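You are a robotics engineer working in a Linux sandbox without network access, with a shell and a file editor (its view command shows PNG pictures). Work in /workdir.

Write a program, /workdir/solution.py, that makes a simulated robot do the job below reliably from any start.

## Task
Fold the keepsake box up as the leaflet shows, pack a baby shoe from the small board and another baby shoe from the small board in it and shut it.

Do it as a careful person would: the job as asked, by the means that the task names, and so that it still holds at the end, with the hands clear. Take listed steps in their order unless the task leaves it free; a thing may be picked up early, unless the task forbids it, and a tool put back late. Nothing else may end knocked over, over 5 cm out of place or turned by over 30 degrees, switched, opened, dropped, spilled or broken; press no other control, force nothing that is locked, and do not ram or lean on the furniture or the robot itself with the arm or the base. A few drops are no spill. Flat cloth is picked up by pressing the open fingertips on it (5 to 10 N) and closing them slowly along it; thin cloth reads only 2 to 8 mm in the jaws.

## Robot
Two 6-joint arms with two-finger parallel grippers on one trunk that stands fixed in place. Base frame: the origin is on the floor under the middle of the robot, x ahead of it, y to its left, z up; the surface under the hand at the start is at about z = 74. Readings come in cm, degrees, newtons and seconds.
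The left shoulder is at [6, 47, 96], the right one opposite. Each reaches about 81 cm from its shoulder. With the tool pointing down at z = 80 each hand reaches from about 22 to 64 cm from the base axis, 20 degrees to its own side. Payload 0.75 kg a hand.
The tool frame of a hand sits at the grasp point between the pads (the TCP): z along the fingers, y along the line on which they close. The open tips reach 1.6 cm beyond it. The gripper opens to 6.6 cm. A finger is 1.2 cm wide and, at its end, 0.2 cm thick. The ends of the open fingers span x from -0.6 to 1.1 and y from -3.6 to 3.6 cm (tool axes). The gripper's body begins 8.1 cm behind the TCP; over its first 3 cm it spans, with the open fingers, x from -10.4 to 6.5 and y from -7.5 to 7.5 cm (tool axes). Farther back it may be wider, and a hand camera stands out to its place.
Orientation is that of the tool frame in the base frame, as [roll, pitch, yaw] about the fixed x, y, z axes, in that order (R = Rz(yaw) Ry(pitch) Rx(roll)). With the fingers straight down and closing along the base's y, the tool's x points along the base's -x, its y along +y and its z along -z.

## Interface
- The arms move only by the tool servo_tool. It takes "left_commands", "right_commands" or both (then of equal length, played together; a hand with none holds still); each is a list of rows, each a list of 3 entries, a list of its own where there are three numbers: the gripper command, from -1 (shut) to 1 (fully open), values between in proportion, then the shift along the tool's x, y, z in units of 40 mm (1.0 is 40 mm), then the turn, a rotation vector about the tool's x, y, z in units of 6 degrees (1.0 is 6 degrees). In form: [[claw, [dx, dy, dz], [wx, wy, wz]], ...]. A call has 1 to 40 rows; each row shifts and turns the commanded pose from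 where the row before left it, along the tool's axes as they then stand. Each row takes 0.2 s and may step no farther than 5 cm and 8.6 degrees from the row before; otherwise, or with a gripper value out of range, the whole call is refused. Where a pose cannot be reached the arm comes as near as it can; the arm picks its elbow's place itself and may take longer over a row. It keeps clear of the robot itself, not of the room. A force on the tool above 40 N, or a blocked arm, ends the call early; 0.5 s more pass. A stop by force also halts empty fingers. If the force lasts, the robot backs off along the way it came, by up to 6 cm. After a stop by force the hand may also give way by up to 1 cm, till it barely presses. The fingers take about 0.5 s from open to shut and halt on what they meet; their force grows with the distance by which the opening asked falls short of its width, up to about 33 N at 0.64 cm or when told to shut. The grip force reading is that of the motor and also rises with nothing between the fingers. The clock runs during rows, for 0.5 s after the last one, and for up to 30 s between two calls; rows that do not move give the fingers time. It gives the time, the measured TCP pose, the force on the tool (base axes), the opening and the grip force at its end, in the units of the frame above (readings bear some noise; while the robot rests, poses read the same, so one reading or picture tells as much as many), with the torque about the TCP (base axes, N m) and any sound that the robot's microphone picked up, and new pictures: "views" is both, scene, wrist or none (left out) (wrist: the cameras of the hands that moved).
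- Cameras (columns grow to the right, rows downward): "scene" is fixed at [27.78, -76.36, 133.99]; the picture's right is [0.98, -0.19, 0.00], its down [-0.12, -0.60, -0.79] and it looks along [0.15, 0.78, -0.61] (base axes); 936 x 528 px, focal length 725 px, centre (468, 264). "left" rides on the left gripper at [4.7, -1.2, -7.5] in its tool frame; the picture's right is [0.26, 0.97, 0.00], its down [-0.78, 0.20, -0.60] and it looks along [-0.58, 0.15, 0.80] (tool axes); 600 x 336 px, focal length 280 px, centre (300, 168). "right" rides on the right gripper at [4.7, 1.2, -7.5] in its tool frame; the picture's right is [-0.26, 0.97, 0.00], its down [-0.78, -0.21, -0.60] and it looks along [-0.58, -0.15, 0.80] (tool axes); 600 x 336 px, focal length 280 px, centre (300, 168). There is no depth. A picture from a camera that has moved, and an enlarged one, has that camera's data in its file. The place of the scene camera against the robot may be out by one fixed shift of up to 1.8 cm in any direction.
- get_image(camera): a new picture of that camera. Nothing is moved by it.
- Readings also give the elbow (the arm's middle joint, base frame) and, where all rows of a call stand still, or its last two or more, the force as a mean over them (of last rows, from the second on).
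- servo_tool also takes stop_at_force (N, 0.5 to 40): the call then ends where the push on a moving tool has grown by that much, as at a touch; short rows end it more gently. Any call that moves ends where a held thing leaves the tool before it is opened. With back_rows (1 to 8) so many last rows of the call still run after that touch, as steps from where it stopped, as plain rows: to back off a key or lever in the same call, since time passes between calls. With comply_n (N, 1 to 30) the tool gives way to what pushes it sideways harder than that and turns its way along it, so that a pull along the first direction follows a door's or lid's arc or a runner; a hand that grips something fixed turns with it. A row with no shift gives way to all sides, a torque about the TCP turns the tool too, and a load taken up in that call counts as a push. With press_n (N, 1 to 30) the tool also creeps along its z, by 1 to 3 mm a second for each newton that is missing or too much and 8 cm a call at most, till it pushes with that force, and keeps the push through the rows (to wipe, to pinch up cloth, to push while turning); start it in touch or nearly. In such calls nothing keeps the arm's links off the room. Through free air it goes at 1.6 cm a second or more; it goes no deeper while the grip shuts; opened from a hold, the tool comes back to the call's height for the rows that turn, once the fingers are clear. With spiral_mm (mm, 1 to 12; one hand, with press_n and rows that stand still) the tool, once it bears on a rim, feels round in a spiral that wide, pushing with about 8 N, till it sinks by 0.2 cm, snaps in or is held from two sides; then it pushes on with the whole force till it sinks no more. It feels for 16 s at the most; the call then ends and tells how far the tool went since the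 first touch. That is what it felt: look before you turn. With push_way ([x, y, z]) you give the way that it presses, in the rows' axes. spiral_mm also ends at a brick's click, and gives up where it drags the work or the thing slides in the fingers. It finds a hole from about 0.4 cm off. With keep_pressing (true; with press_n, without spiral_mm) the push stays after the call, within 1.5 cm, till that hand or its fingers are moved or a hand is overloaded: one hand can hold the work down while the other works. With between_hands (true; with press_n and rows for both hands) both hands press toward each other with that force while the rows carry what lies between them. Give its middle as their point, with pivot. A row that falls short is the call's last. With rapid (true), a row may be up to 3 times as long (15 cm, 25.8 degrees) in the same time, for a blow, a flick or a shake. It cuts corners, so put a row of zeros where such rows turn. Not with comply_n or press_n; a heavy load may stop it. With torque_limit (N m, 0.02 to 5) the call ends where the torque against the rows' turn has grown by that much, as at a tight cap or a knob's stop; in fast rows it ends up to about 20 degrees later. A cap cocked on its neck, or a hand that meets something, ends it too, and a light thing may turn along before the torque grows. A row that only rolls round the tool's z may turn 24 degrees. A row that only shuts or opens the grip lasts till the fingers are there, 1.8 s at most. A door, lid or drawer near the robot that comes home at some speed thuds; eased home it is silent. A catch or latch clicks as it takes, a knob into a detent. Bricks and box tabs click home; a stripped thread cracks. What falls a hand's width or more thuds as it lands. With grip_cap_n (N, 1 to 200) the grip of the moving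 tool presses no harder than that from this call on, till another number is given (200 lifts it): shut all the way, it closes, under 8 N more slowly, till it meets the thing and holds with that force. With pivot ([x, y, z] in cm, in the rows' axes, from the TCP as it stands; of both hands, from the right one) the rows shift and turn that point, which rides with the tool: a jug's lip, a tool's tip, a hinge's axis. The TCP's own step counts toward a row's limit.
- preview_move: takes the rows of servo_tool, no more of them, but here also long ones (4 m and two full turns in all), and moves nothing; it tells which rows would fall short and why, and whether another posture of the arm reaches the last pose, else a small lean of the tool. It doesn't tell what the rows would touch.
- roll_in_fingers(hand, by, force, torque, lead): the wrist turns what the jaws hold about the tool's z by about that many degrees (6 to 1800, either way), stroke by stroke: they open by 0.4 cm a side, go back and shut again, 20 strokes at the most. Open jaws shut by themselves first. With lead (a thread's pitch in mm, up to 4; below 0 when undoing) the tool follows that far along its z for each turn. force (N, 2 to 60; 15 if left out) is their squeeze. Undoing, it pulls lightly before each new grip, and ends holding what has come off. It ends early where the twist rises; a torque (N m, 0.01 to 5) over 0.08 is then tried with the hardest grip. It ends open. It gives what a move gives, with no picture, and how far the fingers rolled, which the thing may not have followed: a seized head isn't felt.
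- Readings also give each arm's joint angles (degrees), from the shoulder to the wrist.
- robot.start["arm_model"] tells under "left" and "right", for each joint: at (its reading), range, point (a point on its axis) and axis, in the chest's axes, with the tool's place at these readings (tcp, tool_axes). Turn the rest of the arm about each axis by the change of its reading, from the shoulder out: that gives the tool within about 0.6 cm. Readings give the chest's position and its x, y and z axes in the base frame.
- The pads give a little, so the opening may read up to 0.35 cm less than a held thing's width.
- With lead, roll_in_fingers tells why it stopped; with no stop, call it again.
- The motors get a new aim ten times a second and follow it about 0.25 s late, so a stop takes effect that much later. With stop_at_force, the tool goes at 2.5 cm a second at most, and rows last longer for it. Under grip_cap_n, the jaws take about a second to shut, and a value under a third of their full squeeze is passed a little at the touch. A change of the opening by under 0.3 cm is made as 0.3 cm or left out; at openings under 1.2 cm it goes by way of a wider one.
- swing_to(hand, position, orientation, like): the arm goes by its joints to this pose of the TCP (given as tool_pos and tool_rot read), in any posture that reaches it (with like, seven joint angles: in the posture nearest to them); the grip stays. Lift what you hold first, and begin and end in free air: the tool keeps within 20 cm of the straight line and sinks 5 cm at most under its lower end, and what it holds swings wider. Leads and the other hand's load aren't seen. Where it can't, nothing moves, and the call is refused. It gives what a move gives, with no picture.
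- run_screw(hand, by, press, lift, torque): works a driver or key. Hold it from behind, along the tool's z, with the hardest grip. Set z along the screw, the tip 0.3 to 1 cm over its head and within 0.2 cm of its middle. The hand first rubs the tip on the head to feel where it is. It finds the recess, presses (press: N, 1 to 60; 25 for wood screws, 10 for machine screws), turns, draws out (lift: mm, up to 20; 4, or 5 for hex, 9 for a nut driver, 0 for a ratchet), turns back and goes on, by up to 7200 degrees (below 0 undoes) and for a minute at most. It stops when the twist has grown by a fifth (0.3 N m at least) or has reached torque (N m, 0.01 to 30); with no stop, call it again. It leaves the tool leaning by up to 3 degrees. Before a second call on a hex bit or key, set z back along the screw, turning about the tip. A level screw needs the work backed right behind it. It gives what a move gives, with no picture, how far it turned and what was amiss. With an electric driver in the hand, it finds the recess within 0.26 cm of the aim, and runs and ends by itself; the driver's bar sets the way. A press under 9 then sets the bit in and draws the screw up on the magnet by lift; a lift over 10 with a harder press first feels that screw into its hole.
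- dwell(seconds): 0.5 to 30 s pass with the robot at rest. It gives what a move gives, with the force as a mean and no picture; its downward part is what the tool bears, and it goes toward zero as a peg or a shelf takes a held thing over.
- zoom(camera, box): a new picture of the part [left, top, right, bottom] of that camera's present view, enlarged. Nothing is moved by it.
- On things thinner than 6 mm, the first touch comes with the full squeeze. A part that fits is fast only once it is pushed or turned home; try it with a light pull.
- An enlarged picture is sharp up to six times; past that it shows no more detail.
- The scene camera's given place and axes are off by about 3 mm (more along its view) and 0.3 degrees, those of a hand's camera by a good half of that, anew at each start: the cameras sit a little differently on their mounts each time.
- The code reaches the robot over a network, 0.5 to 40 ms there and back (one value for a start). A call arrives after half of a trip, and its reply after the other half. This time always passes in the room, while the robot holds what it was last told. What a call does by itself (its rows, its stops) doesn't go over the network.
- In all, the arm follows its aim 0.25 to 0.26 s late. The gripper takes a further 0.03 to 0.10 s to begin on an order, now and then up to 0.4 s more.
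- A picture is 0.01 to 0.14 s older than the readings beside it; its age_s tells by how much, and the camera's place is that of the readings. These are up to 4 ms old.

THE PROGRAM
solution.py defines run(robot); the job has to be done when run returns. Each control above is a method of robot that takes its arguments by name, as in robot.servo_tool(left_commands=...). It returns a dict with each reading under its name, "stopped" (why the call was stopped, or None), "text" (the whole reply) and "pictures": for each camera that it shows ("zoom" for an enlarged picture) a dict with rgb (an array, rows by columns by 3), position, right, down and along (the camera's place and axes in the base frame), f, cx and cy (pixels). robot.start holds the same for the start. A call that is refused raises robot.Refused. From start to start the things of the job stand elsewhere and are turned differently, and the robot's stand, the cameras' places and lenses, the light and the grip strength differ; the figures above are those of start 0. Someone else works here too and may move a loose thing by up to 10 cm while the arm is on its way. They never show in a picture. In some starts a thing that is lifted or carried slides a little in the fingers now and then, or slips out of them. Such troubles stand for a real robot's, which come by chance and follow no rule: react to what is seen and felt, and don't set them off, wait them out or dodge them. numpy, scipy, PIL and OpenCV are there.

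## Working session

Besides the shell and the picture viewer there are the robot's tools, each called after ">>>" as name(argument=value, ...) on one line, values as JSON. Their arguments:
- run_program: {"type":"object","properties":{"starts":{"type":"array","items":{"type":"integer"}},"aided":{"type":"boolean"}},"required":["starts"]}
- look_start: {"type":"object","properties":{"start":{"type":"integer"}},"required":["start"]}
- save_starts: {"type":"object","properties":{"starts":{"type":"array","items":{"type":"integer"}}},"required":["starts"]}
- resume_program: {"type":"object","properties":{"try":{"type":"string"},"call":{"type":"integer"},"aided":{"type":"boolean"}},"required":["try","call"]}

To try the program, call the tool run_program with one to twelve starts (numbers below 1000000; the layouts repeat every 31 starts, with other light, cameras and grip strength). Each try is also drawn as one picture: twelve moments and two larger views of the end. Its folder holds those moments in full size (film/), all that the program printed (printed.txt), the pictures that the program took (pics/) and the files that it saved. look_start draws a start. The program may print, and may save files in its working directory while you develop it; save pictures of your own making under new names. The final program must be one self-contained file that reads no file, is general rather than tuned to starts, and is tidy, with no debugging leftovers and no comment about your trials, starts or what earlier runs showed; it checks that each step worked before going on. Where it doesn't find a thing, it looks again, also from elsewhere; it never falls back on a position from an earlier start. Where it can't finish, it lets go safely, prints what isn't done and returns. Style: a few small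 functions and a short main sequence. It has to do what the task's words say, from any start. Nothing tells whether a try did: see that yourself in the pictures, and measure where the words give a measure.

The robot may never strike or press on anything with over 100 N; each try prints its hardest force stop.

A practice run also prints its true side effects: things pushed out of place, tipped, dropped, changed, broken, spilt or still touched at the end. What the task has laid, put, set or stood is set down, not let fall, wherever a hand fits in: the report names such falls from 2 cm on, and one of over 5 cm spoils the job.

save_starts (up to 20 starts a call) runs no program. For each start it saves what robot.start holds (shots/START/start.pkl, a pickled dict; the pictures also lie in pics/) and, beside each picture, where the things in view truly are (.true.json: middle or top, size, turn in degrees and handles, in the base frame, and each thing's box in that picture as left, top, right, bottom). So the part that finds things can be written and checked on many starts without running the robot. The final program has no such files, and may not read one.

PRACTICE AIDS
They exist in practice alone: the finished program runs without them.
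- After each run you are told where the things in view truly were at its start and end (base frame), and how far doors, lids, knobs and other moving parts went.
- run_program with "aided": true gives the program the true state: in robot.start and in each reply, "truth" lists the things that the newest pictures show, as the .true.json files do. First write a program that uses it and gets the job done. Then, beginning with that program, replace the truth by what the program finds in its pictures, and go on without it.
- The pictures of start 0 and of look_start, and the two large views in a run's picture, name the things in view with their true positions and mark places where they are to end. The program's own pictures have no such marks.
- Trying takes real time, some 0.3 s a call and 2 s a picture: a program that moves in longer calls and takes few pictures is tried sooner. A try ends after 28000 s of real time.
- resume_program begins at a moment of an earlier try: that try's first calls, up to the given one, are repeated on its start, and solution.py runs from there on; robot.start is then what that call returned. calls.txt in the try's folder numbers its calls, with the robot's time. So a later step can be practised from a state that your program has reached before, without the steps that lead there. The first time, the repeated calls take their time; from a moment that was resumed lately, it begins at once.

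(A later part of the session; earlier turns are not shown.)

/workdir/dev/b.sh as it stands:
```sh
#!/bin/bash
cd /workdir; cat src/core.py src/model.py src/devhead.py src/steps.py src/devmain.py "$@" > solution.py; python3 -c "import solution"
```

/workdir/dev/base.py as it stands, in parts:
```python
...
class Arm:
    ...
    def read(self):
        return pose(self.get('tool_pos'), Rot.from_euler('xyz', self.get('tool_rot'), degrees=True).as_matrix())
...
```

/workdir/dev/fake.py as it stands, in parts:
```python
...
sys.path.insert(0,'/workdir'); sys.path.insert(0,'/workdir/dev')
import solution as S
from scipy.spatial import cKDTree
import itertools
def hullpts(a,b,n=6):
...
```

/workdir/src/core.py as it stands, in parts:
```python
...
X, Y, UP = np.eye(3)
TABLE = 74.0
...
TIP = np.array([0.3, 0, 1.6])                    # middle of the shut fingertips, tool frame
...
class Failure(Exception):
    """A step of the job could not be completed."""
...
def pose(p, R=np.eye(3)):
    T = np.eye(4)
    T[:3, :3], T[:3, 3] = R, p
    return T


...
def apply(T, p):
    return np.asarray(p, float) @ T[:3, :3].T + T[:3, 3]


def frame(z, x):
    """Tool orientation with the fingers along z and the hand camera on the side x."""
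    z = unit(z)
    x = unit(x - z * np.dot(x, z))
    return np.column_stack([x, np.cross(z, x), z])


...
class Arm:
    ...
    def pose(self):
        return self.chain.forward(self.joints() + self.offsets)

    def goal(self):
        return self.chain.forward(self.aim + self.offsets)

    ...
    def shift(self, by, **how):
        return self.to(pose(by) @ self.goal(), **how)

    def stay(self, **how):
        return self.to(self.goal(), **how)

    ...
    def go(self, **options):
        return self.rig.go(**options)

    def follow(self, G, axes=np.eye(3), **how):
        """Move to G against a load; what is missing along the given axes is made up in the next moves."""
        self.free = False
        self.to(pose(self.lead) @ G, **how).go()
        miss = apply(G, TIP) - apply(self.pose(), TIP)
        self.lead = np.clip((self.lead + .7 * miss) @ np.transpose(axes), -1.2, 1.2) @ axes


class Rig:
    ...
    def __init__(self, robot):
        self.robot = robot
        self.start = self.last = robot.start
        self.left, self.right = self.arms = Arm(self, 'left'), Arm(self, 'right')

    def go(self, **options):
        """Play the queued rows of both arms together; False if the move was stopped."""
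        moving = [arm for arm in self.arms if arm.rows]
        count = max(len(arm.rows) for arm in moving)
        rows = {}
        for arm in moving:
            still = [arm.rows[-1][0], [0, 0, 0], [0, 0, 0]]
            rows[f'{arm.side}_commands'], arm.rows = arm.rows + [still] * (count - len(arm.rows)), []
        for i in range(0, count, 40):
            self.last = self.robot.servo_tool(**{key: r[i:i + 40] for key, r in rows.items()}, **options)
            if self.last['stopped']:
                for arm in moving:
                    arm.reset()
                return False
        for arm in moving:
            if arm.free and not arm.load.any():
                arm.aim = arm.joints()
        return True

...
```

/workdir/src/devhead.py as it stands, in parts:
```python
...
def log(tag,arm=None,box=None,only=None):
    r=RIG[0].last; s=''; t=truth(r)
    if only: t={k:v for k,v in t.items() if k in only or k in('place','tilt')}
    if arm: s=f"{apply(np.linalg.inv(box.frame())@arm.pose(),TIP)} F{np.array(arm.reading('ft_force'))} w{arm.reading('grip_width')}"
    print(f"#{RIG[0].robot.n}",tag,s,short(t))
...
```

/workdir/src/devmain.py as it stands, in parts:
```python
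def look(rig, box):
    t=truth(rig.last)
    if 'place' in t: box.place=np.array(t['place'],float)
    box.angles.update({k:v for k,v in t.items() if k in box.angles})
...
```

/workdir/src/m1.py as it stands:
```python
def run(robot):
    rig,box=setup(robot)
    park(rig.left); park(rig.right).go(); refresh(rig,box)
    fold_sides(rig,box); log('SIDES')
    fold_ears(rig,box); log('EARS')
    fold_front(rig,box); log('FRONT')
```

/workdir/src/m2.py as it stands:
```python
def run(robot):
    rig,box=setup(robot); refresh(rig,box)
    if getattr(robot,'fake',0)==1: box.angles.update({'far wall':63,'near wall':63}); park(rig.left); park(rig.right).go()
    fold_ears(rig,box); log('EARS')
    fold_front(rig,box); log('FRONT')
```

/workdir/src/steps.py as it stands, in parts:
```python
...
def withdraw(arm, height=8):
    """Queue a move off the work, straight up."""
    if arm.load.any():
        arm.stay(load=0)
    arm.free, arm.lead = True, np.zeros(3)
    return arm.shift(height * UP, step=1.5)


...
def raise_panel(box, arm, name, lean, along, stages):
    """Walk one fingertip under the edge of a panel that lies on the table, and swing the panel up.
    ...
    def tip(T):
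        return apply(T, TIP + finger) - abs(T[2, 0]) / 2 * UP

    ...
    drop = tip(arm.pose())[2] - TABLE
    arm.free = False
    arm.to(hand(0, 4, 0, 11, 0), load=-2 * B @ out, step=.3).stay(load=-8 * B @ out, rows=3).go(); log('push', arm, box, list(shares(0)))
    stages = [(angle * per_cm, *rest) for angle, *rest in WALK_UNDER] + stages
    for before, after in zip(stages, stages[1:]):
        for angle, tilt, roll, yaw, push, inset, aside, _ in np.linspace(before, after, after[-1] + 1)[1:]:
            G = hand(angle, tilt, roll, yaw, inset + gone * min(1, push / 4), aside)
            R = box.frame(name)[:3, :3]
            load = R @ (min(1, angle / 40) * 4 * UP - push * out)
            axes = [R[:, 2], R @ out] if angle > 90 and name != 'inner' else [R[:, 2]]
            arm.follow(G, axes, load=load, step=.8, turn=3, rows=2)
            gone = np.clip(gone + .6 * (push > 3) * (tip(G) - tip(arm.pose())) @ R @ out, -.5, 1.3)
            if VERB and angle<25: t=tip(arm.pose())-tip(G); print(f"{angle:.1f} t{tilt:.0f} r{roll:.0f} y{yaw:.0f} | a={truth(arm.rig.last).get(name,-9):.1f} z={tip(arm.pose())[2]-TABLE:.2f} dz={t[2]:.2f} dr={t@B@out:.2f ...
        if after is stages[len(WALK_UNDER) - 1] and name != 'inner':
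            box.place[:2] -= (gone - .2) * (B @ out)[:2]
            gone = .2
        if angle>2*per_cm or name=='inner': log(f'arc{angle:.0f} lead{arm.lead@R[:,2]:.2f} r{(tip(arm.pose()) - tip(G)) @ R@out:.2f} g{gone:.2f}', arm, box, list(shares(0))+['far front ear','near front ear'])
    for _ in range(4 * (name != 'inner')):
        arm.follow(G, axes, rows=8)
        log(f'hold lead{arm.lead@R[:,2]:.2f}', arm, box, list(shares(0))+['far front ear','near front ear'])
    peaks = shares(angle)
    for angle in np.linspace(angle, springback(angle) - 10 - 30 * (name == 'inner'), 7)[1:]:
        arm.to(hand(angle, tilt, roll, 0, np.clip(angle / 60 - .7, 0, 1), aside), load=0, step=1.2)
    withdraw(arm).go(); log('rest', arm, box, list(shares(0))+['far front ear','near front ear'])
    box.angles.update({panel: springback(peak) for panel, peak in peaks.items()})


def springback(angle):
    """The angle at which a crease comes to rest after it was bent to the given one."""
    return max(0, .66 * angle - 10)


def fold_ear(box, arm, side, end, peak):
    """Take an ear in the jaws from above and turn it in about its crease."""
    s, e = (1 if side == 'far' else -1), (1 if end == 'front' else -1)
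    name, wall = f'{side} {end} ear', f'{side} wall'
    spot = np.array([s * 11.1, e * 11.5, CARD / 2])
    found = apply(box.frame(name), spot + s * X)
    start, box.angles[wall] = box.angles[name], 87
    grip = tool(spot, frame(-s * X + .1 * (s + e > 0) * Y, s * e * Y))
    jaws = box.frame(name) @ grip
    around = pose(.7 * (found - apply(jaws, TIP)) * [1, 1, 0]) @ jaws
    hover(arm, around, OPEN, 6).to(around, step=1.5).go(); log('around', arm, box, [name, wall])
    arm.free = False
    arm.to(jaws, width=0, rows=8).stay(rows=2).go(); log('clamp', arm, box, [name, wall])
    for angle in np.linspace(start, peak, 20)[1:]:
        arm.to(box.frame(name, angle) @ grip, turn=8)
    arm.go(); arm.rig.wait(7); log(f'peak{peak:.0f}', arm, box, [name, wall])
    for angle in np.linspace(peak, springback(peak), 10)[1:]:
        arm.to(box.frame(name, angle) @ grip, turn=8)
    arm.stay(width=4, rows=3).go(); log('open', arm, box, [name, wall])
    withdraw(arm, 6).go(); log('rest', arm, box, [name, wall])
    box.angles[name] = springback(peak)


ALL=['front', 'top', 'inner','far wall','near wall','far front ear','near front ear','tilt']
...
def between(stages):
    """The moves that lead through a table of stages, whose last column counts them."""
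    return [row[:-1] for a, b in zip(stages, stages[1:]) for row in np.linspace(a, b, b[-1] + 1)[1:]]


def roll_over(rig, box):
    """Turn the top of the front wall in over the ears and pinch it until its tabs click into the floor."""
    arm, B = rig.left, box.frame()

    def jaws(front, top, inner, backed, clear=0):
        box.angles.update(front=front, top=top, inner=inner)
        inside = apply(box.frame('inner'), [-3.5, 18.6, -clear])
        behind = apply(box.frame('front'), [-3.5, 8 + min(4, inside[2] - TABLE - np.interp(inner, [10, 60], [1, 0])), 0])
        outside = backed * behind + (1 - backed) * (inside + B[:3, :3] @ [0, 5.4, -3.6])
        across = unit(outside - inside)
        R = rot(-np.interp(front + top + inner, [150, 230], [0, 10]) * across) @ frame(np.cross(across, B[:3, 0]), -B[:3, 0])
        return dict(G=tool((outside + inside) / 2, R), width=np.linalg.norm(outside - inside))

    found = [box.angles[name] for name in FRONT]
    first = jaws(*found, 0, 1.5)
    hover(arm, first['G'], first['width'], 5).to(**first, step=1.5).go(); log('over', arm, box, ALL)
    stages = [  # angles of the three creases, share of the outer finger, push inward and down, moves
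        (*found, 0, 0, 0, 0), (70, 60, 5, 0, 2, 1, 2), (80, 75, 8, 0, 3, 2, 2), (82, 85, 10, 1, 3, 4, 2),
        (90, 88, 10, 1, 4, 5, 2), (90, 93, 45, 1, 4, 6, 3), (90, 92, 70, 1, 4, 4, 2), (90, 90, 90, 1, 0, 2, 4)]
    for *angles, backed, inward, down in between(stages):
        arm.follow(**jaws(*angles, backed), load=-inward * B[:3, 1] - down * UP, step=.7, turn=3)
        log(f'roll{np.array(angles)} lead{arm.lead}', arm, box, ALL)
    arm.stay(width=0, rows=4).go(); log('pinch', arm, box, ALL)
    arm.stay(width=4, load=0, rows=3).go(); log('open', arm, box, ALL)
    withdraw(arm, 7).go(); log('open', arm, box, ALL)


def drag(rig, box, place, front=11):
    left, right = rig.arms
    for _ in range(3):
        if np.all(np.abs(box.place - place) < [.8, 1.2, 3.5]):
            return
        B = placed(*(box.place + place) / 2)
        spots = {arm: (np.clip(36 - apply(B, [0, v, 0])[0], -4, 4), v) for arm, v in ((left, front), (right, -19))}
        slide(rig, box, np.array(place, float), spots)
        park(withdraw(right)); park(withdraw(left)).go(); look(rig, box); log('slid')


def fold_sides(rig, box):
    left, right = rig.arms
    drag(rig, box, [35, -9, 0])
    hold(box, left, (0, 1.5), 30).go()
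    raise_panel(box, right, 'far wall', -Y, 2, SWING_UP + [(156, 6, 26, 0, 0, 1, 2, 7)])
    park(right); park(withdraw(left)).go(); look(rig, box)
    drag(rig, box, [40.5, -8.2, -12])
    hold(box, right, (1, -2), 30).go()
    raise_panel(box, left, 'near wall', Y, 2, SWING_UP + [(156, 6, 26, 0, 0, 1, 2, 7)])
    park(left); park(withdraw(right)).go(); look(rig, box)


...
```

>>> resume_program(try="runs/044_start0", call=73, aided=true)

```text
start 0: the program ran to its end; ended at 192 s after 33 calls; force stops 0; side effects: keepsake is still touched; picture: runs/048_start0/film.png
truly, at the start (base frame, cm): keepsake box middle [41.0, -1.6, 74.1], turned -171.0 degrees; baby shoe middle [44.2, 27.9, 76.2], turned -68.0 degrees; keepsake box inside top [41.0, -1.8, 74.3], turned -171.0 degrees; baby shoe middle [30.9, 23.5, 76.2], turned -73.0 degrees; keepsake box right side middle [30.2, -3.4, 74.1], turned to -0.0 degrees (shut 90.0, open 0.0); keepsake box right back ear middle [32.0, -14.0, 74.1], turned to 0.0 degrees (shut 90.0, open 0.0); keepsake box back wall middle [42.8, -12.4, 74.1], turned to -0.0 degrees (shut 90.0, open 0.0); keepsake box right front ear middle [28.5, 7.2, 74.1], turned to -0.0 degrees (shut 90.0, open 0.0); keepsake box right lid wing middle [34.9, -24.6, 74.1], turned to 0.0 degrees (shut 90.0, open 0.0); keepsake box lid middle [44.5, -22.6, 74.1], turned to 0.0 degrees (shut 90.0, open 0.0); keepsake box front wall middle [39.2, 9.2, 74.1], turned to -0.0 degrees (shut 90.0, open 0.0); keepsake box left side middle [51.8, 0.2, 74.1], turned to -0.0 degrees (shut 90.0, open 0.0); keepsake box left back ear middle [53.5, -10.4, 74.1], turned to 0.0 degrees (shut 90.0, open 0.0); keepsake box wall top middle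 [38.7, 12.2, 74.1], turned to -0.0 degrees (shut 90.0, open 0.0); small board middle [37.5, 25.8, 74.2], turned -71.0 degrees; keepsake box inner wall middle [38.2, 15.2, 74.1], turned to -0.0 degrees (shut 90.0, open 0.0)
truly, at the end (base frame, cm): keepsake box middle [40.5, -8.5, 74.1], turned 168.0 degrees; baby shoe middle [44.2, 27.9, 76.2], turned -68.0 degrees; keepsake box inside top [40.5, -8.7, 74.3], turned 168.0 degrees; baby shoe middle [30.9, 23.5, 76.2], turned -73.0 degrees; keepsake box left side middle [48.7, -10.3, 76.9], turned to 85.8 degrees (shut 90.0, open 0.0); keepsake box back wall middle [38.2, -19.2, 74.2], turned to 0.1 degrees (shut 90.0, open 0.0); keepsake box right side middle [29.9, -6.2, 74.7], turned to 12.4 degrees (shut 90.0, open 0.0); keepsake box left back ear middle [47.0, -20.9, 76.8], turned to -12.4 degrees (shut 90.0, open 0.0); keepsake box right front ear middle [32.2, 4.3, 74.7], turned to 0.1 degrees (shut 90.0, open 0.0); keepsake box front wall middle [42.8, 2.1, 74.2], turned to 0.2 degrees (shut 90.0, open 0.0); keepsake box right back ear middle [27.6, -16.7, 74.7], turned to 0.1 degrees (shut 90.0, open 0.0); keepsake box left front ear middle [51.5, 0.0, 76.8], turned to -12.4 degrees (shut 90.0, open 0.0); keepsake box wall top middle [43.5, 5.2, 74.2], turned to 0.8 degrees (shut 90.0, open 0.0); keepsake box lid middle [36.0, -29.4, 74.2], turned to -0.2 degrees (shut 90.0, open 0.0); keepsake box inner wall middle [44.1, 8.1, 74.2], turned to -0.0 degrees (shut 90.0, open 0.0); keepsake box left lid wing middle [45.5, -31.8, 74.2], turned to 0.2 degrees (shut 90.0, open 0.0)
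truly, parts that move: keepsake box right side turns from 90 (shut) to 0 (open) degrees: -0 at the start, -0 to 27.8 on the way, 12.4 at the end; keepsake box right back ear turns from 90 (shut) to 0 (open) degrees: 0 at the start, 0 to 0.1 on the way, 0.1 at the end; keepsake box back wall turns from 90 (shut) to 0 (open) degrees: -0 at the start, -0.1 to 0.2 on the way, 0.1 at the end; keepsake box right front ear turns from 90 (shut) to 0 (open) degrees: -0 at the start, -0 to 0.1 on the way, 0.1 at the end; keepsake box right lid wing turns from 90 (shut) to 0 (open) degrees: 0 at the start, 0 to 0.4 on the way, 0.4 at the end; keepsake box lid turns from 90 (shut) to 0 (open) degrees: 0 at the start, -0.2 to 0.1 on the way, -0.2 at the end; keepsake box front wall turns from 90 (shut) to 0 (open) degrees: -0 at the start, -0.1 to 0.2 on the way, 0.2 at the end; keepsake box left side turns from 90 (shut) to 0 (open) degrees: -0 at the start, -0 to 146.5 on the way, 85.8 at the end
0.11 rot[ 0.6 -0.2  0.5] F[-8.7  3.4  1.4]
1.1 t10 r19 y-9 | a=5.0 z=0.07 dz=-0.02 dr=-0.16 da=0.45 g=0.28 lead=0.13 rot[ 0.3 -0.   0.6] F[-7.7  2.8  0.4]
1.1 t10 r14 y-9 | a=5.1 z=0.06 dz=-0.03 dr=-0.14 da=0.51 g=0.37 lead=0.16 rot[ 0.3 -0.   0.7] F[-8.5  4.8  1.2]
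1.1 t10 r9 y-9 | a=5.1 z=0.03 dz=-0.06 dr=-0.07 da=0.53 g=0.41 lead=0.20 rot[0.3 0.  0.7] F[-8.6  5.9  1.7]
1.1 t10 r4 y-9 | a=5.2 z=0.05 dz=-0.04 dr=-0.07 da=0.57 g=0.45 lead=0.24 rot[ 0.3 -0.1  0.8] F[-9.2  4.5  0.1]
1.1 t10 r4 y1 | a=5.2 z=0.04 dz=-0.05 dr=-0.08 da=0.62 g=0.50 lead=0.27 rot[ 0.6 -0.2  0.3] F[-3.9 -3.7 -3.2]
1.1 t10 r4 y11 | a=5.3 z=0.05 dz=-0.04 dr=0.01 da=0.68 g=0.49 lead=0.30 rot[ 1.  -0.2  0. ] F[-5.8 -1.4 -2.4]
1.1 t11 r9 y11 | a=6.1 z=0.06 dz=-0.02 dr=-0.01 da=0.65 g=0.50 lead=0.30 rot[ 1.2 -0.4 -0.1] F[-4.1 -3.3 -2.6]
1.1 t12 r14 y11 | a=7.1 z=0.05 dz=-0.04 dr=-0.04 da=0.60 g=0.53 lead=0.33 rot[ 1.  -0.3  0.2] F[-5.5 -1.  -1.6]
1.1 t13 r19 y11 | a=8.1 z=0.07 dz=-0.02 dr=-0.03 da=0.57 g=0.55 lead=0.33 rot[ 1.1 -0.3  0.3] F[-5.  -2.4 -3.1]
1.1 t14 r24 y11 | a=9.5 z=0.14 dz=0.05 dr=-0.08 da=0.55 g=0.59 lead=0.29 rot[ 1.1 -0.2  0.2] F[-4.5 -4.8 -3.9]
1.9 t14 r24 y6 | a=11.2 z=0.29 dz=0.14 dr=-0.14 da=0.54 g=0.67 lead=0.18 rot[ 0.7 -0.4  0.2] F[-7.8  2.3 -1.1]
2.6 t14 r24 y0 | a=9.9 z=0.17 dz=-0.04 dr=-0.07 da=0.53 g=0.71 lead=0.20 rot[ 0.6 -0.2  0.3] F[-8.   3.4  0. ]
#24 arc3 lead0.21 r-0.07 g0.20 [-10.2   2.5   1.2] F[-8.   3.4  0. ] w6.61 nw=10 ffe=-12 [40.4, -8.5, -12.0]
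7.2 t15 r22 y0 | a=12.6 z=0.46 dz=-0.19 dr=-0.09 da=0.62 g=0.27 lead=0.33 rot[ 0.9 -0.1  0.5] F[-5.6 -1.1 -4.9]
11.8 t16 r21 y0 | a=17.0 z=0.87 dz=-0.19 dr=-0.09 da=0.69 g=0.34 lead=0.45 rot[ 1.  -0.1  0.4] F[-4.9  0.4 -3.9]
16.4 t16 r20 y0 | a=22.3 z=1.41 dz=-0.04 dr=-0.10 da=0.68 g=0.41 lead=0.45 rot[ 0.8 -0.1  0.5] F[-5.1 -0.2 -4.1]
21.0 t17 r18 y0 | a=26.1 z=1.77 dz=-0.05 dr=-0.06 da=0.71 g=0.46 lead=0.46 rot[ 1.  -0.3  0.1] F[-4.4 -0.3 -4.2]
#28 arc21 lead0.49 r-0.08 g0.46 [-9.7  2.7  2.9] F[-4.4 -0.3 -4.2] w6.61 nw=26 ffe=-12 [40.5, -8.5, -12.0]
#29 hold lead0.43 [-9.7  2.7  3. ] F[-5.   1.5 -3.1] w6.61 nw=27 ffe=-12 [40.5, -8.5, -12.0]
#30 hold lead0.34 [-9.6  2.7  3. ] F[-6.8  2.9 -0.9] w6.61 nw=28 ffe=-12 [40.5, -8.5, -12.0]
#31 hold lead0.34 [-9.7  2.7  2.9] F[-5.3 -0.1  0.2] w6.61 nw=26 ffe=-12 [40.5, -8.5, -12.0]
#32 hold lead0.37 [-9.7  2.7  2.9] F[-3.4  0.6  1. ] w6.61 nw=26 ffe=-12 [40.5, -8.5, -12.0]
#33 rest [-10.6   2.5   8.3] F[ 0.1 -0.1 -2.1] w6.61 nw=12 ffe=-12 [40.5, -8.5, -12.0]
```

```bash
cd /workdir; f=$(ls -d runs/* | tail -1); cut -c1-180 $f/printed.txt | head -16
```

```text
#3 down [-11.7   3.    0.2] F[-1.6  4.6 11. ] w6.61  [40.0, -8.3, -10.0]
#4 push [-10.4   2.8   0.3] F[-5.3 -2.9 -0.5] w6.61  [40.1, -8.4, -10.0]
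0.6 t4 r0 y11 | a=0.2 z=0.01 dz=-0.04 dr=-0.05 da=0.24 g=0.03 lead=0.01 rot[ 0.3 -0.4 -0.4] F[-5.5 -2.6 -2.3]
0.7 t4 r5 y11 | a=1.0 z=0.02 dz=-0.04 dr=-0.01 da=0.25 g=0.04 lead=0.02 rot[ 0.4 -0.4  0.2] F[-3.5 -4.6 -1.8]
0.8 t4 r10 y11 | a=2.0 z=0.02 dz=-0.05 dr=-0.01 da=0.27 g=0.05 lead=0.04 rot[ 0.6 -0.5  0.3] F[-4.  -4.2 -1.9]
0.9 t4 r14 y11 | a=3.0 z=0.03 dz=-0.05 dr=-0.00 da=0.26 g=0.05 lead=0.05 rot[ 0.7 -0.6  0.1] F[-4.4 -3.5 -2.8]
1.0 t4 r19 y11 | a=4.0 z=0.04 dz=-0.04 dr=-0.04 da=0.28 g=0.08 lead=0.07 rot[ 0.5 -0.5  0.1] F[-3.8 -3.7 -1.5]
1.1 t4 r24 y11 | a=5.0 z=0.04 dz=-0.06 dr=-0.03 da=0.26 g=0.09 lead=0.10 rot[ 0.8 -0.4  0.1] F[-4.5 -3.9 -4.4]
1.1 t7 r24 y1 | a=5.4 z=0.10 dz=0.00 dr=-0.14 da=0.29 g=0.17 lead=0.09 rot[ 0.2 -0.2  0.3] F[-8.2  2.2  0. ]
1.1 t10 r24 y-9 | a=4.9 z=0.06 dz=-0.03 dr=-0.02 da=0.32 g=0.19 lead=0.11 rot[ 0.6 -0.2  0.5] F[-8.7  3.4  1.4]
1.1 t10 r19 y-9 | a=5.0 z=0.07 dz=-0.02 dr=-0.16 da=0.45 g=0.28 lead=0.13 rot[ 0.3 -0.   0.6] F[-7.7  2.8  0.4]
1.1 t10 r14 y-9 | a=5.1 z=0.06 dz=-0.03 dr=-0.14 da=0.51 g=0.37 lead=0.16 rot[ 0.3 -0.   0.7] F[-8.5  4.8  1.2]
1.1 t10 r9 y-9 | a=5.1 z=0.03 dz=-0.06 dr=-0.07 da=0.53 g=0.41 lead=0.20 rot[0.3 0.  0.7] F[-8.6  5.9  1.7]
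1.1 t10 r4 y-9 | a=5.2 z=0.05 dz=-0.04 dr=-0.07 da=0.57 g=0.45 lead=0.24 rot[ 0.3 -0.1  0.8] F[-9.2  4.5  0.1]
1.1 t10 r4 y1 | a=5.2 z=0.04 dz=-0.05 dr=-0.08 da=0.62 g=0.50 lead=0.27 rot[ 0.6 -0.2  0.3] F[-3.9 -3.7 -3.2]
1.1 t10 r4 y11 | a=5.3 z=0.05 dz=-0.04 dr=0.01 da=0.68 g=0.49 lead=0.30 rot[ 1.  -0.2  0. ] F[-5.8 -1.4 -2.4]
```

```bash
cd /workdir; python3 - <<'E'
s=open('src/steps.py').read()
a=s.index("    stages = [  # angles of the three"); b=s.index("def drag")
s=s[:a]+'''    stages = [  # angles of the three creases, share of the outer finger, push inward and down, moves
        (*found, 0, 0, 0, 0), (70, 60, 5, 0, 2, 1, 2), (80, 75, 8, 0, 3, 2, 2), (82, 85, 10, 1, 3, 4, 2),
        (90, 88, 10, 1, 4, 5, 2), (90, 93, 45, 1, 3, 6, 3), (90, 85, 72, 1, 0, 1, 2), (90, 45, 135, 1, -2, -3, 3)]
    for *angles, backed, inward, down in between(stages):
        arm.follow(**jaws(*angles, backed), load=-inward * B[:3, 1] - down * UP, step=.7, turn=3)
        log(f'roll{np.array(angles)} lead{arm.lead}', arm, box, ALL)
    rig.heard = []
    arm.stay(width=0, load=0, rows=4).go(); log('pinch', arm, box, ALL)
    arm.stay(rows=3).go(grip_cap_n=7); log('light', arm, box, ALL)
    for down in (6, 10, 14, 18):
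        arm.stay(load=-down * UP, rows=4).go(); log('down', arm, box, ALL)
        if 'click' in rig.heard or apply(arm.pose(), TIP)[2] < TABLE + 1:
            break
    arm.stay(width=4, load=0, rows=3).go(grip_cap_n=200); log('open', arm, box, ALL)
    withdraw(arm, 7).go(); log('open', arm, box, ALL)


'''+s[b:]
s=s.replace("""            gone = np.clip(gone + .6 * (push > 3) * (tip(G) - tip(arm.pose())) @ R @ out, -.5, 1.3)
""","""            ahead = (push > 3) * (tip(G) - tip(arm.pose())) @ R @ out * (not FAKE)
            gone += .6 * ahead
            if ahead > .65 or gone > 1.5:
                log(f'LOST {angle:.1f} {tilt:.0f} {roll:.0f} {yaw:.0f} ahead{ahead:.2f} g{gone:.2f}', arm, box, list(shares(0)))
                arm.shift(apply(arm.pose(), TIP) - apply(arm.goal(), TIP))
                withdraw(arm).go()
                return False
""")
s=s.replace("""    box.angles.update({panel: springback(peak) for panel, peak in peaks.items()})
""","""    box.angles.update({panel: springback(peak) for panel, peak in peaks.items()})
    return True


def hook(rig, box, arm, name, *how):
    for _ in range(5):
        look(rig, box)
        if raise_panel(box, arm, name, *how):
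            return
    raise Failure(name)
""")
s=s.replace("raise_panel(box, right, 'far","hook(rig, box, right, 'far").replace("raise_panel(box, left, ","hook(rig, box, left, ")
s=s.replace("VERB=0","VERB=FAKE=0")
open('src/steps.py','w').write(s)
s=open('src/core.py').read()
s=s.replace("""            if self.last['stopped']:
""","""            self.heard += ['click'] * self.last['text'].count('click')
            if self.last['stopped']:
""").replace("""        self.left, self.right = self.arms""","""        self.heard = []
        self.left, self.right = self.arms""")
open('src/core.py','w').write(s)
s=open('dev/fake.py').read()
s=s.replace("import solution as S\n","import solution as S\nS.FAKE=1\n")
open('dev/fake.py','w').write(s)
E
dev/b.sh src/m1.py; python3 dev/fake.py 0
```

```text
calls 236 time 511.7999999999996 #240 FRONT   None!! 66 raise_panel:462<hook:497<fold_sides:591 left phantom 34 q[ 64.  58.  58.  -4.  63. 155.] at [32. -3. 74.]
!! 67 follow:214<raise_panel:470<hook:497<fold_sides:591 left phantom 34 q[ 62.  56.  57.  -5.  62. 156.] at [34. -3. 76.]
!! 169 raise_panel:462<hook:497<fold_front:613 left finger1 in shoe zone y=17.5 z=77.0
!! 212 raise_panel:489<hook:497<fold_front:613 hands 1.5 L.finger-1 R.rail row0/19
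```

>>> resume_program(try="runs/044_start0", call=0, aided=true)

```text
refused: call: 1 to 256 in that try
```

```bash
cd /workdir; cat >> src/devhead.py <<'E'
import builtins
def print(*a, **k):
    if FAKE: return builtins.print(*a, **k)
    with open('log.txt','a') as f: builtins.print(*a, file=f)
E
dev/b.sh src/m1.py; cat > dev/l.sh <<'E'
#!/bin/bash
# l.sh pattern [n]
cd /workdir; f=$(ls -d runs/* | tail -1); grep -E "$1" $f/log.txt | cut -c1-${3:-190} | tail -${2:-60}
E
chmod +x dev/l.sh; python3 dev/fake.py 0 2>&1 | tail -1
```

```text
calls 236 time 511.7999999999996 #240 FRONT   None
```

>>> run_program(starts=[0], aided=true)

```text
start 0: the program crashed; ended at 262 s after 136 calls; force stops 0; side effects: keepsake front is still touched; picture: runs/049_start0/film.png
truly, at the start (base frame, cm): keepsake box middle [41.0, -1.6, 74.1], turned -171.0 degrees; baby shoe middle [44.2, 27.9, 76.2], turned -68.0 degrees; keepsake box inside top [41.0, -1.8, 74.3], turned -171.0 degrees; baby shoe middle [30.9, 23.5, 76.2], turned -73.0 degrees; keepsake box right side middle [30.2, -3.4, 74.1], turned to -0.0 degrees (shut 90.0, open 0.0); keepsake box right back ear middle [32.0, -14.0, 74.1], turned to 0.0 degrees (shut 90.0, open 0.0); keepsake box back wall middle [42.8, -12.4, 74.1], turned to -0.0 degrees (shut 90.0, open 0.0); keepsake box right front ear middle [28.5, 7.2, 74.1], turned to -0.0 degrees (shut 90.0, open 0.0); keepsake box right lid wing middle [34.9, -24.6, 74.1], turned to 0.0 degrees (shut 90.0, open 0.0); keepsake box lid middle [44.5, -22.6, 74.1], turned to 0.0 degrees (shut 90.0, open 0.0); keepsake box front wall middle [39.2, 9.2, 74.1], turned to -0.0 degrees (shut 90.0, open 0.0); keepsake box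 left side middle [51.8, 0.2, 74.1], turned to -0.0 degrees (shut 90.0, open 0.0); keepsake box left back ear middle [53.5, -10.4, 74.1], turned to 0.0 degrees (shut 90.0, open 0.0); keepsake box wall top middle [38.7, 12.2, 74.1], turned to -0.0 degrees (shut 90.0, open 0.0); small board middle [37.5, 25.8, 74.2], turned -71.0 degrees; keepsake box inner wall middle [38.2, 15.2, 74.1], turned to -0.0 degrees (shut 90.0, open 0.0)
truly, at the end (base frame, cm): keepsake box middle [39.0, -4.8, 74.2], turned 177.0 degrees; baby shoe middle [44.2, 27.9, 76.2], turned -68.0 degrees; keepsake box inside top [39.0, -5.0, 74.3], turned 177.0 degrees; baby shoe middle [30.9, 23.5, 76.2], turned -73.0 degrees; keepsake box wall top middle [39.6, 9.2, 74.1], turned to 0.6 degrees (shut 90.0, open 0.0); keepsake box front wall middle [39.5, 6.1, 74.1], turned to -0.1 degrees (shut 90.0, open 0.0); keepsake box inner wall middle [39.7, 12.3, 74.2], turned to 0.1 degrees (shut 90.0, open 0.0); keepsake box left front ear middle [48.4, 5.5, 76.8], turned to -12.5 degrees (shut 90.0, open 0.0); keepsake box right front ear middle [29.9, 6.0, 76.9], turned to -27.9 degrees (shut 90.0, open 0.0); keepsake box right side middle [30.8, -4.4, 76.9], turned to 89.6 degrees (shut 90.0, open 0.0); keepsake box left side middle [47.3, -5.2, 76.9], turned to 85.7 degrees (shut 90.0, open 0.0); small board middle [37.5, 25.8, 74.2], turned -71.0 degrees; keepsake box lid middle [38.0, -26.1, 74.2], turned to 0.0 degrees (shut 90.0, open 0.0); keepsake box right lid wing middle [28.2, -26.0, 74.2], turned to 0.9 degrees (shut 90.0, open 0.0); keepsake box lid flap middle [37.6, -36.0, 74.2], turned to 0.5 degrees (shut 90.0, open 0.0); keepsake box right back ear middle [29.0, -14.8, 76.9],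 turned to -27.9 degrees (shut 90.0, open 0.0)
truly, parts that move: keepsake box right side turns from 90 (shut) to 0 (open) degrees: -0 at the start, -0 to 153.1 on the way, 89.6 at the end; keepsake box right back ear turns from 90 (shut) to 0 (open) degrees: 0 at the start, -53.3 to 0.1 on the way, -27.9 at the end; keepsake box back wall turns from 90 (shut) to 0 (open) degrees: -0 at the start, -0.2 to 0.2 on the way, -0 at the end; keepsake box right front ear turns from 90 (shut) to 0 (open) degrees: -0 at the start, -53.3 to 0.1 on the way, -27.9 at the end; keepsake box right lid wing turns from 90 (shut) to 0 (open) degrees: 0 at the start, 0 to 0.9 on the way, 0.9 at the end; keepsake box lid turns from 90 (shut) to 0 (open) degrees: 0 at the start, -0.2 to 0.1 on the way, 0 at the end; keepsake box front wall turns from 90 (shut) to 0 (open) degrees: -0 at the start, -0.1 to 0.2 on the way, -0.1 at the end; keepsake box left side turns from 90 (shut) to 0 (open) degrees: -0 at the start, -0 to 147.2 on the way, 85.7 at the end
Traceback (most recent call last):
  File "solution.py", line 645, in run
    fold_ears(rig,box); log('EARS')
    ~~~~~~~~~^^^^^^^^^
  File "solution.py", line 607, in fold_ears
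    fold_ear(box, arm, side, end, 155)
    ~~~~~~~~^^^^^^^^^^^^^^^^^^^^^^^^^^
  File "solution.py", line 521, in fold_ear
    hover(arm, around, OPEN, 6).to(around, step=1.5).go(); log('around', arm, box, [name, wall])
    ~~~~~^^^^^^^^^^^^^^^^^^^^^^
  File "solution.py", line 362, in hover
    return arm.swing(pose(height * UP) @ G, width)
           ~~~~~~~~~^^^^^^^^^^^^^^^^^^^^^^^^^^^^^^
  File "solution.py", line 198, in swing
    raise Failure(f'the {self.side} hand cannot reach {np.round(G[:3, 3])}')
<run_path>.Failure: the right hand cannot reach [ 28. -16.  85.]
```

```bash
cd /workdir; dev/l.sh "LOST|rest|arc178|STOP|SOUND|roll|pinch|light|down \[-3|open \[-3|FRONT|SIDES|EARS"
```

```text
#64 rest [ 5.6 -4.1 13.3] F[-0.1 -0.1 -2.7] w6.61 fw=86 ffe=-13 [35.4, -9.7, 1.0]
#119 rest [-6.  4. 13.] F[-0.2 -0.2 -1.3] w6.61 nw=90 nfe=-28 ffe=-12 [40.7, -8.7, -13.0]
#121 SIDES  fbe=-12 nbe=-28 nw=90 fw=86 nfe=-28 [40.6, -8.7, -13.0]
```

```bash
cd /workdir; dev/l.sh "hold|arc156" 10; python3 - <<'E'
s=open('src/steps.py').read()
s=s.replace("""    found = apply(box.frame(name), spot + s * X)
    start, box.angles[wall] = box.angles[name], 87
""","""    found = apply(box.frame(name), spot + s * X)
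    start = box.angles[name] = max(0, box.angles[name])
    box.angles[wall] = 88
""")
s=s.replace("load = R @ (min(1, angle / 40) * 4 * UP - push * out)","load = R @ (np.interp(angle * (name != 'inner') + min(angle, 90) * (name == 'inner'), [0, 40, 135, 150], [0, 4, 4, 13]) * UP - push * out)")
s=s.replace("(156, 6, 26, 0, 0, 1, 2, 7)","(153, 6, 26, 0, 0, 1, 2, 7)")
open('src/steps.py','w').write(s)
E
dev/b.sh src/m2.py; python3 dev/fake.py 0 2>&1 | tail -3
```

```text
#59 arc156 lead0.58 r-0.29 g0.63 [ 1.4 -3.6  3.4] F[4.7 3.9 9.9] w6.61 fw=142 ffe=-14 [35.5, -9.7, 1.0]
#60 hold lead0.88 [ 1.2 -3.6  3.2] F[ 5.3  3.4 11.9] w6.61 fw=145 ffe=-24 [35.5, -9.7, 1.0]
#61 hold lead1.09 [ 1.2 -3.6  3.1] F[ 6.5  2.4 11.7] w6.61 fw=147 ffe=-28 [35.5, -9.7, 1.0]
#62 hold lead1.20 [ 1.2 -3.6  3.1] F[8.9 3.6 5. ] w6.61 fw=147 ffe=-29 [35.5, -9.7, 1.0]
#63 hold lead1.20 [ 1.  -3.8  3.2] F[9.2 4.3 4.1] w6.61 fw=146 ffe=-28 [35.4, -9.7, 1.0]
#114 arc156 lead0.36 r-0.11 g0.53 [-1.1  3.6  3.2] F[-9.2 10.7 13.7] w6.61 nw=145 nfe=-21 ffe=-12 [40.6, -8.7, -13.0]
#115 hold lead0.32 [-0.9  3.6  2.8] F[-7.6  7.6 10.6] w6.61 nw=152 nfe=-47 ffe=-12 [40.7, -8.7, -13.0]
#116 hold lead0.26 [-0.8  3.6  2.7] F[-3.7  2.2  5.2] w6.61 nw=153 nfe=-52 ffe=-12 [40.7, -8.7, -13.0]
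#117 hold lead0.18 [-0.8  3.6  2.7] F[-1.3 -0.7  2.8] w6.61 nw=153 nfe=-53 ffe=-12 [40.7, -8.7, -13.0]
#118 hold lead0.13 [-0.8  3.6  2.8] F[-1.7 -1.8  2.5] w6.61 nw=153 nfe=-53 ffe=-12 [40.7, -8.7, -13.0]
!! 59 raise_panel:466<hook:501<fold_front:618 left finger1 in shoe zone y=17.5 z=77.0
!! 102 raise_panel:493<hook:501<fold_front:618 hands 1.5 L.finger-1 R.rail row0/19
calls 126 time 328.9999999999996 #130 FRONT   None
```

>>> resume_program(try="runs/049_start0", call=121, aided=true)

```text
start 0: the program ran to its end; ended at 583 s after 140 calls; force stops 0; side effects: none; picture: runs/050_start0/film.png
truly, at the start (base frame, cm): keepsake box middle [41.0, -1.6, 74.1], turned -171.0 degrees; baby shoe middle [44.2, 27.9, 76.2], turned -68.0 degrees; keepsake box inside top [41.0, -1.8, 74.3], turned -171.0 degrees; baby shoe middle [30.9, 23.5, 76.2], turned -73.0 degrees; keepsake box right side middle [30.2, -3.4, 74.1], turned to -0.0 degrees (shut 90.0, open 0.0); keepsake box right back ear middle [32.0, -14.0, 74.1], turned to 0.0 degrees (shut 90.0, open 0.0); keepsake box back wall middle [42.8, -12.4, 74.1], turned to -0.0 degrees (shut 90.0, open 0.0); keepsake box right front ear middle [28.5, 7.2, 74.1], turned to -0.0 degrees (shut 90.0, open 0.0); keepsake box right lid wing middle [34.9, -24.6, 74.1], turned to 0.0 degrees (shut 90.0, open 0.0); keepsake box lid middle [44.5, -22.6, 74.1], turned to 0.0 degrees (shut 90.0, open 0.0); keepsake box front wall middle [39.2, 9.2, 74.1], turned to -0.0 degrees (shut 90.0, open 0.0); keepsake box left side middle [51.8, 0.2, 74.1], turned to -0.0 degrees (shut 90.0, open 0.0); keepsake box left back ear middle [53.5, -10.4, 74.1], turned to 0.0 degrees (shut 90.0, open 0.0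); keepsake box wall top middle [38.7, 12.2, 74.1], turned to -0.0 degrees (shut 90.0, open 0.0); small board middle [37.5, 25.8, 74.2], turned -71.0 degrees; keepsake box inner wall middle [38.2, 15.2, 74.1], turned to -0.0 degrees (shut 90.0, open 0.0)
truly, at the end (base frame, cm): keepsake box middle [34.7, -8.8, 74.1], turned -179.0 degrees; baby shoe middle [44.2, 27.9, 76.2], turned -68.0 degrees; keepsake box inside top [34.7, -9.0, 74.3], turned -179.0 degrees; baby shoe middle [30.9, 23.5, 76.2], turned -73.0 degrees; small board middle [37.5, 25.8, 74.2], turned -71.0 degrees; keepsake box left back ear middle [40.4, -17.2, 77.0], turned to 75.5 degrees (shut 90.0, open 0.0); keepsake box lid middle [35.2, -30.1, 74.2], turned to -0.0 degrees (shut 90.0, open 0.0); keepsake box right back ear middle [29.7, -16.9, 76.9], turned to 87.0 degrees (shut 90.0, open 0.0); keepsake box back wall middle [35.0, -19.7, 74.2], turned to 0.0 degrees (shut 90.0, open 0.0); keepsake box left lid wing middle [45.0, -30.2, 74.2], turned to 0.4 degrees (shut 90.0, open 0.0); keepsake box right lid wing middle [25.4, -30.7, 74.2], turned to 0.5 degrees (shut 90.0, open 0.0); keepsake box lid flap middle [35.4, -40.0, 74.2], turned to 0.4 degrees (shut 90.0, open 0.0); keepsake box left side middle [43.0, -8.6, 76.9], turned to 87.3 degrees (shut 90.0, open 0.0); keepsake box right side middle [26.6, -9.0, 76.9], turned to 90.1 degrees (shut 90.0, open 0.0); keepsake box inner wall middle [34.5, -0.1, 79.8], turned to 58.2 degrees (shut 90.0, open 0.0); keepsake box front wall middle [34.5, 1.1, 76.3], turned to 52.0 degrees (shut 90.0, open 0.0)
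truly, parts that move: keepsake box right side turns from 90 (shut) to 0 (open) degrees: -0 at the start, -0 to 153.1 on the way, 90.1 at the end; keepsake box right back ear turns from 90 (shut) to 0 (open) degrees: 0 at the start, -53.3 to 148.7 on the way, 87 at the end; keepsake box back wall turns from 90 (shut) to 0 (open) degrees: -0 at the start, -0.2 to 0.3 on the way, 0 at the end; keepsake box right front ear turns from 90 (shut) to 0 (open) degrees: -0 at the start, -53.3 to 151.2 on the way, 89.6 at the end; keepsake box right lid wing turns from 90 (shut) to 0 (open) degrees: 0 at the start, 0 to 0.7 on the way, 0.5 at the end; keepsake box lid turns from 90 (shut) to 0 (open) degrees: 0 at the start, -0.2 to 0.3 on the way, -0 at the end; keepsake box front wall turns from 90 (shut) to 0 (open) degrees: -0 at the start, -1.6 to 90.5 on the way, 52 at the end; keepsake box left side turns from 90 (shut) to 0 (open) degrees: -0 at the start, -0 to 147.2 on the way, 87.3 at the end
```

```bash
cd /workdir; dev/l.sh "LOST|rest|arc178|STOP|SOUND|roll|pinch|light|down \[-3|open \[-3|FRONT|SIDES|EARS"
```

```text
#22 rest [-4.5 -7.7  8.8] F[-0.3  0.3 -1.2] w3.99 nbe=88 nw=88 [38.7, -4.6, -2.0]
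#31 rest [-4.5  8.   9.1] F[ 0.7  0.3 -2.3] w3.99 nfe=89 nw=88 [38.7, -4.6, -2.0]
#49 rest [4.6 7.7 9.5] F[ 0.3  0.3 -2.7] w3.99 ffe=87 fw=86 [34.1, -15.2, 2.0]
#59 rest [ 4.6 -7.8  9.3] F[ 0.4  0.3 -1.3] w3.99 fbe=89 fw=87 [34.2, -15.4, 2.0]
#61 EARS  fbe=89 nbe=87 fw=87 nw=88 ffe=87 nfe=89 [34.2, -15.4, 2.0]
#113 arc178 lead-0.79 r-0.65 g0.81 [-3.3  1.2  7.3] F[ 1.1 -1.7  3. ] w6.57 inner=12 top=80 nfe=89 front=88 ffe=89 [35.1, -9.5, 1.0]
#114 rest [-3.3 11.2 18.8] F[ 1.1 -0.2 -1.5] w6.61 ffe=87 inner=2 nfe=89 front=50 top=38 [35.1, -9.5, 1.0]
#116 roll[60.2 49.2  3.2] lead[0.1 0.  0. ] [-3.6 11.8  7.7] F[-1.7  3.   1.3] w6.61 inner=2 top=43 fw=87 front=66 nfe=89 nw=88 ffe=87 [35.1, -9.5, 1.0]
#117 roll[70. 60.  5.] lead[ 0.1  0.1 -0. ] [-3.6  9.2  7.2] F[-1.3  3.5  1.2] w6.61 top=51 inner=3 nfe=89 front=78 fw=87 ffe=88 nw=88 [35.1, -9.5, 1.0]
#118 roll[75.  67.5  6.5] lead[ 0.2  0.2 -0. ] [-3.6  8.   6.5] F[-2.3  3.   2.1] w6.61 top=59 inner=4 nfe=89 front=83 fw=87 ffe=89 nw=88 [35.1, -9.5, 1.0]
#119 roll[80. 75.  8.] lead[ 0.2  0.3 -0.1] [-3.6  7.   5.5] F[-1.3  2.   2.8] w6.61 top=67 inner=6 nfe=89 front=88 fw=87 ffe=89 nw=88 [35.1, -9.5, 1.0]
#120 roll[81. 80.  9.] lead[ 0.3  0.4 -0. ] [-3.6  6.7  5. ] F[-1.8  2.1  3. ] w6.0 top=74 nfe=89 inner=8 front=88 fw=87 ffe=91 nw=88 [35.1, -9.5, 1.0]
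#121 roll[82. 85. 10.] lead[0.3 0.3 0.1] [-3.5  6.4  4.9] F[-1.3  1.8  3.1] w5.36 top=80 nfe=90 inner=9 front=89 fw=88 nw=88 ffe=93 [35.1, -9.5, 1.0]
#122 roll[86.  86.5 10. ] lead[0.3 0.2 0.2] [-3.5  6.2  4.6] F[-1.6  3.6  3. ] w5.32 top=85 nfe=92 inner=10 front=90 fw=89 nw=89 ffe=95 [35.1, -9.5, 1.0]
#123 roll[90. 88. 10.] lead[0.3 0.2 0.3] [-3.5  5.9  4.5] F[-1.5  3.6  2.1] w5.36 top=89 inner=10 nfe=92 front=90 fw=89 nw=89 ffe=95 [35.1, -9.5, 1.0]
#124 roll[90.  89.7 21.7] lead[0.3 0.2 0.3] [-3.5  5.9  3.9] F[-2.1  3.9  4.7] w4.94 nfe=91 inner=13 top=96 front=90 fw=90 nw=90 ffe=94 [35.1, -9.5, 1.0]
#125 roll[90.  91.3 33.3] lead[0.2 0.1 0.3] [-3.4  6.2  3.1] F[-2.2  6.6  7.5] w4.26 nfe=91 inner=27 top=98 front=90 fw=90 nw=90 ffe=93 [35.1, -9.5, 1.0]
STOP 126 stopped in row 2 (left hand): the held thing left the tool; the commanded pose is now the measured one
#126 roll[90. 93. 45.] lead[-0.1 -0.   0.1] [-3.3  6.5  2.3] F[ 1.  -0.8  2.7] w3.69 nfe=91 inner=42 front=90 top=98 fw=90 nw=90 ffe=92 [35.1, -9.5, 1.0]
#127 roll[90.  89.  58.5] lead[-0.3 -0.1  0.1] [-3.3  6.7  2.2] F[-1.  3.  5.] w3.15 nfe=91 inner=49 front=90 top=98 fw=90 nw=90 ffe=91 [35.1, -9.5, 1.0]
#128 roll[90. 85. 72.] lead[-0.4 -0.  -0.1] [-3.4  7.   2.1] F[ 1.8 -5.1  1.1] w2.74 nfe=90 inner=58 front=90 top=97 fw=90 ffe=90 nw=90 [35.1, -9.6, 1.0]
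#129 roll[90.  71.7 93. ] lead[-0.5  0.1 -0.4] [-3.4  7.1  2.1] F[ 2.8 -5.7  1.2] w2.24 nfe=90 inner=62 front=90 top=97 fw=90 ffe=90 nw=90 [35.1, -9.6, 1.0]
#130 roll[ 90.   58.3 114. ] lead[-0.5  0.2 -0.6] [-3.5  7.4  2.2] F[ 0.3 -2.4  2.2] w1.94 nfe=90 inner=74 front=89 top=89 fw=90 ffe=90 nw=90 [35.0, -9.4, 1.0]
#131 roll[ 90.  45. 135.] lead[-0.5  0.3 -0.8] [-3.5  7.7  2.2] F[ 2.7 -5.1  1.2] w1.63 nfe=90 inner=87 front=89 top=81 fw=90 ffe=90 nw=90 [35.0, -9.3, 1.0]
#132 pinch [-3.5  7.7  2.2] F[-0.9  1.2 11.8] w1.6 nfe=90 inner=88 front=89 top=80 fw=90 ffe=90 nw=90 [35.0, -9.3, 1.0]
#133 light [-3.5  7.7  2.2] F[-0.5  1.2 10.8] w1.67 nfe=90 inner=88 front=89 top=80 fw=90 ffe=90 nw=90 [35.0, -9.3, 1.0]
#134 down [-3.5  7.7  2. ] F[ 2.9 -4.6 11.3] w1.71 nfe=90 inner=88 front=89 top=80 fw=90 ffe=90 nw=90 [35.0, -9.3, 1.0]
#135 down [-3.6  7.7  1.8] F[ 3.  -5.7 14.1] w1.75 nfe=90 inner=89 front=89 top=80 fw=90 ffe=90 nw=90 [35.0, -9.3, 1.0]
#136 down [-3.7  7.7  1.4] F[ 3.7 -5.4 13.7] w1.9 nfe=90 inner=89 front=89 top=79 fw=90 nw=90 ffe=90 [34.9, -9.2, 1.0]
#140 FRONT  fbe=76 nbe=87 fw=87 nw=90 top=55 inner=58 [34.7, -8.8, 1.0]
```

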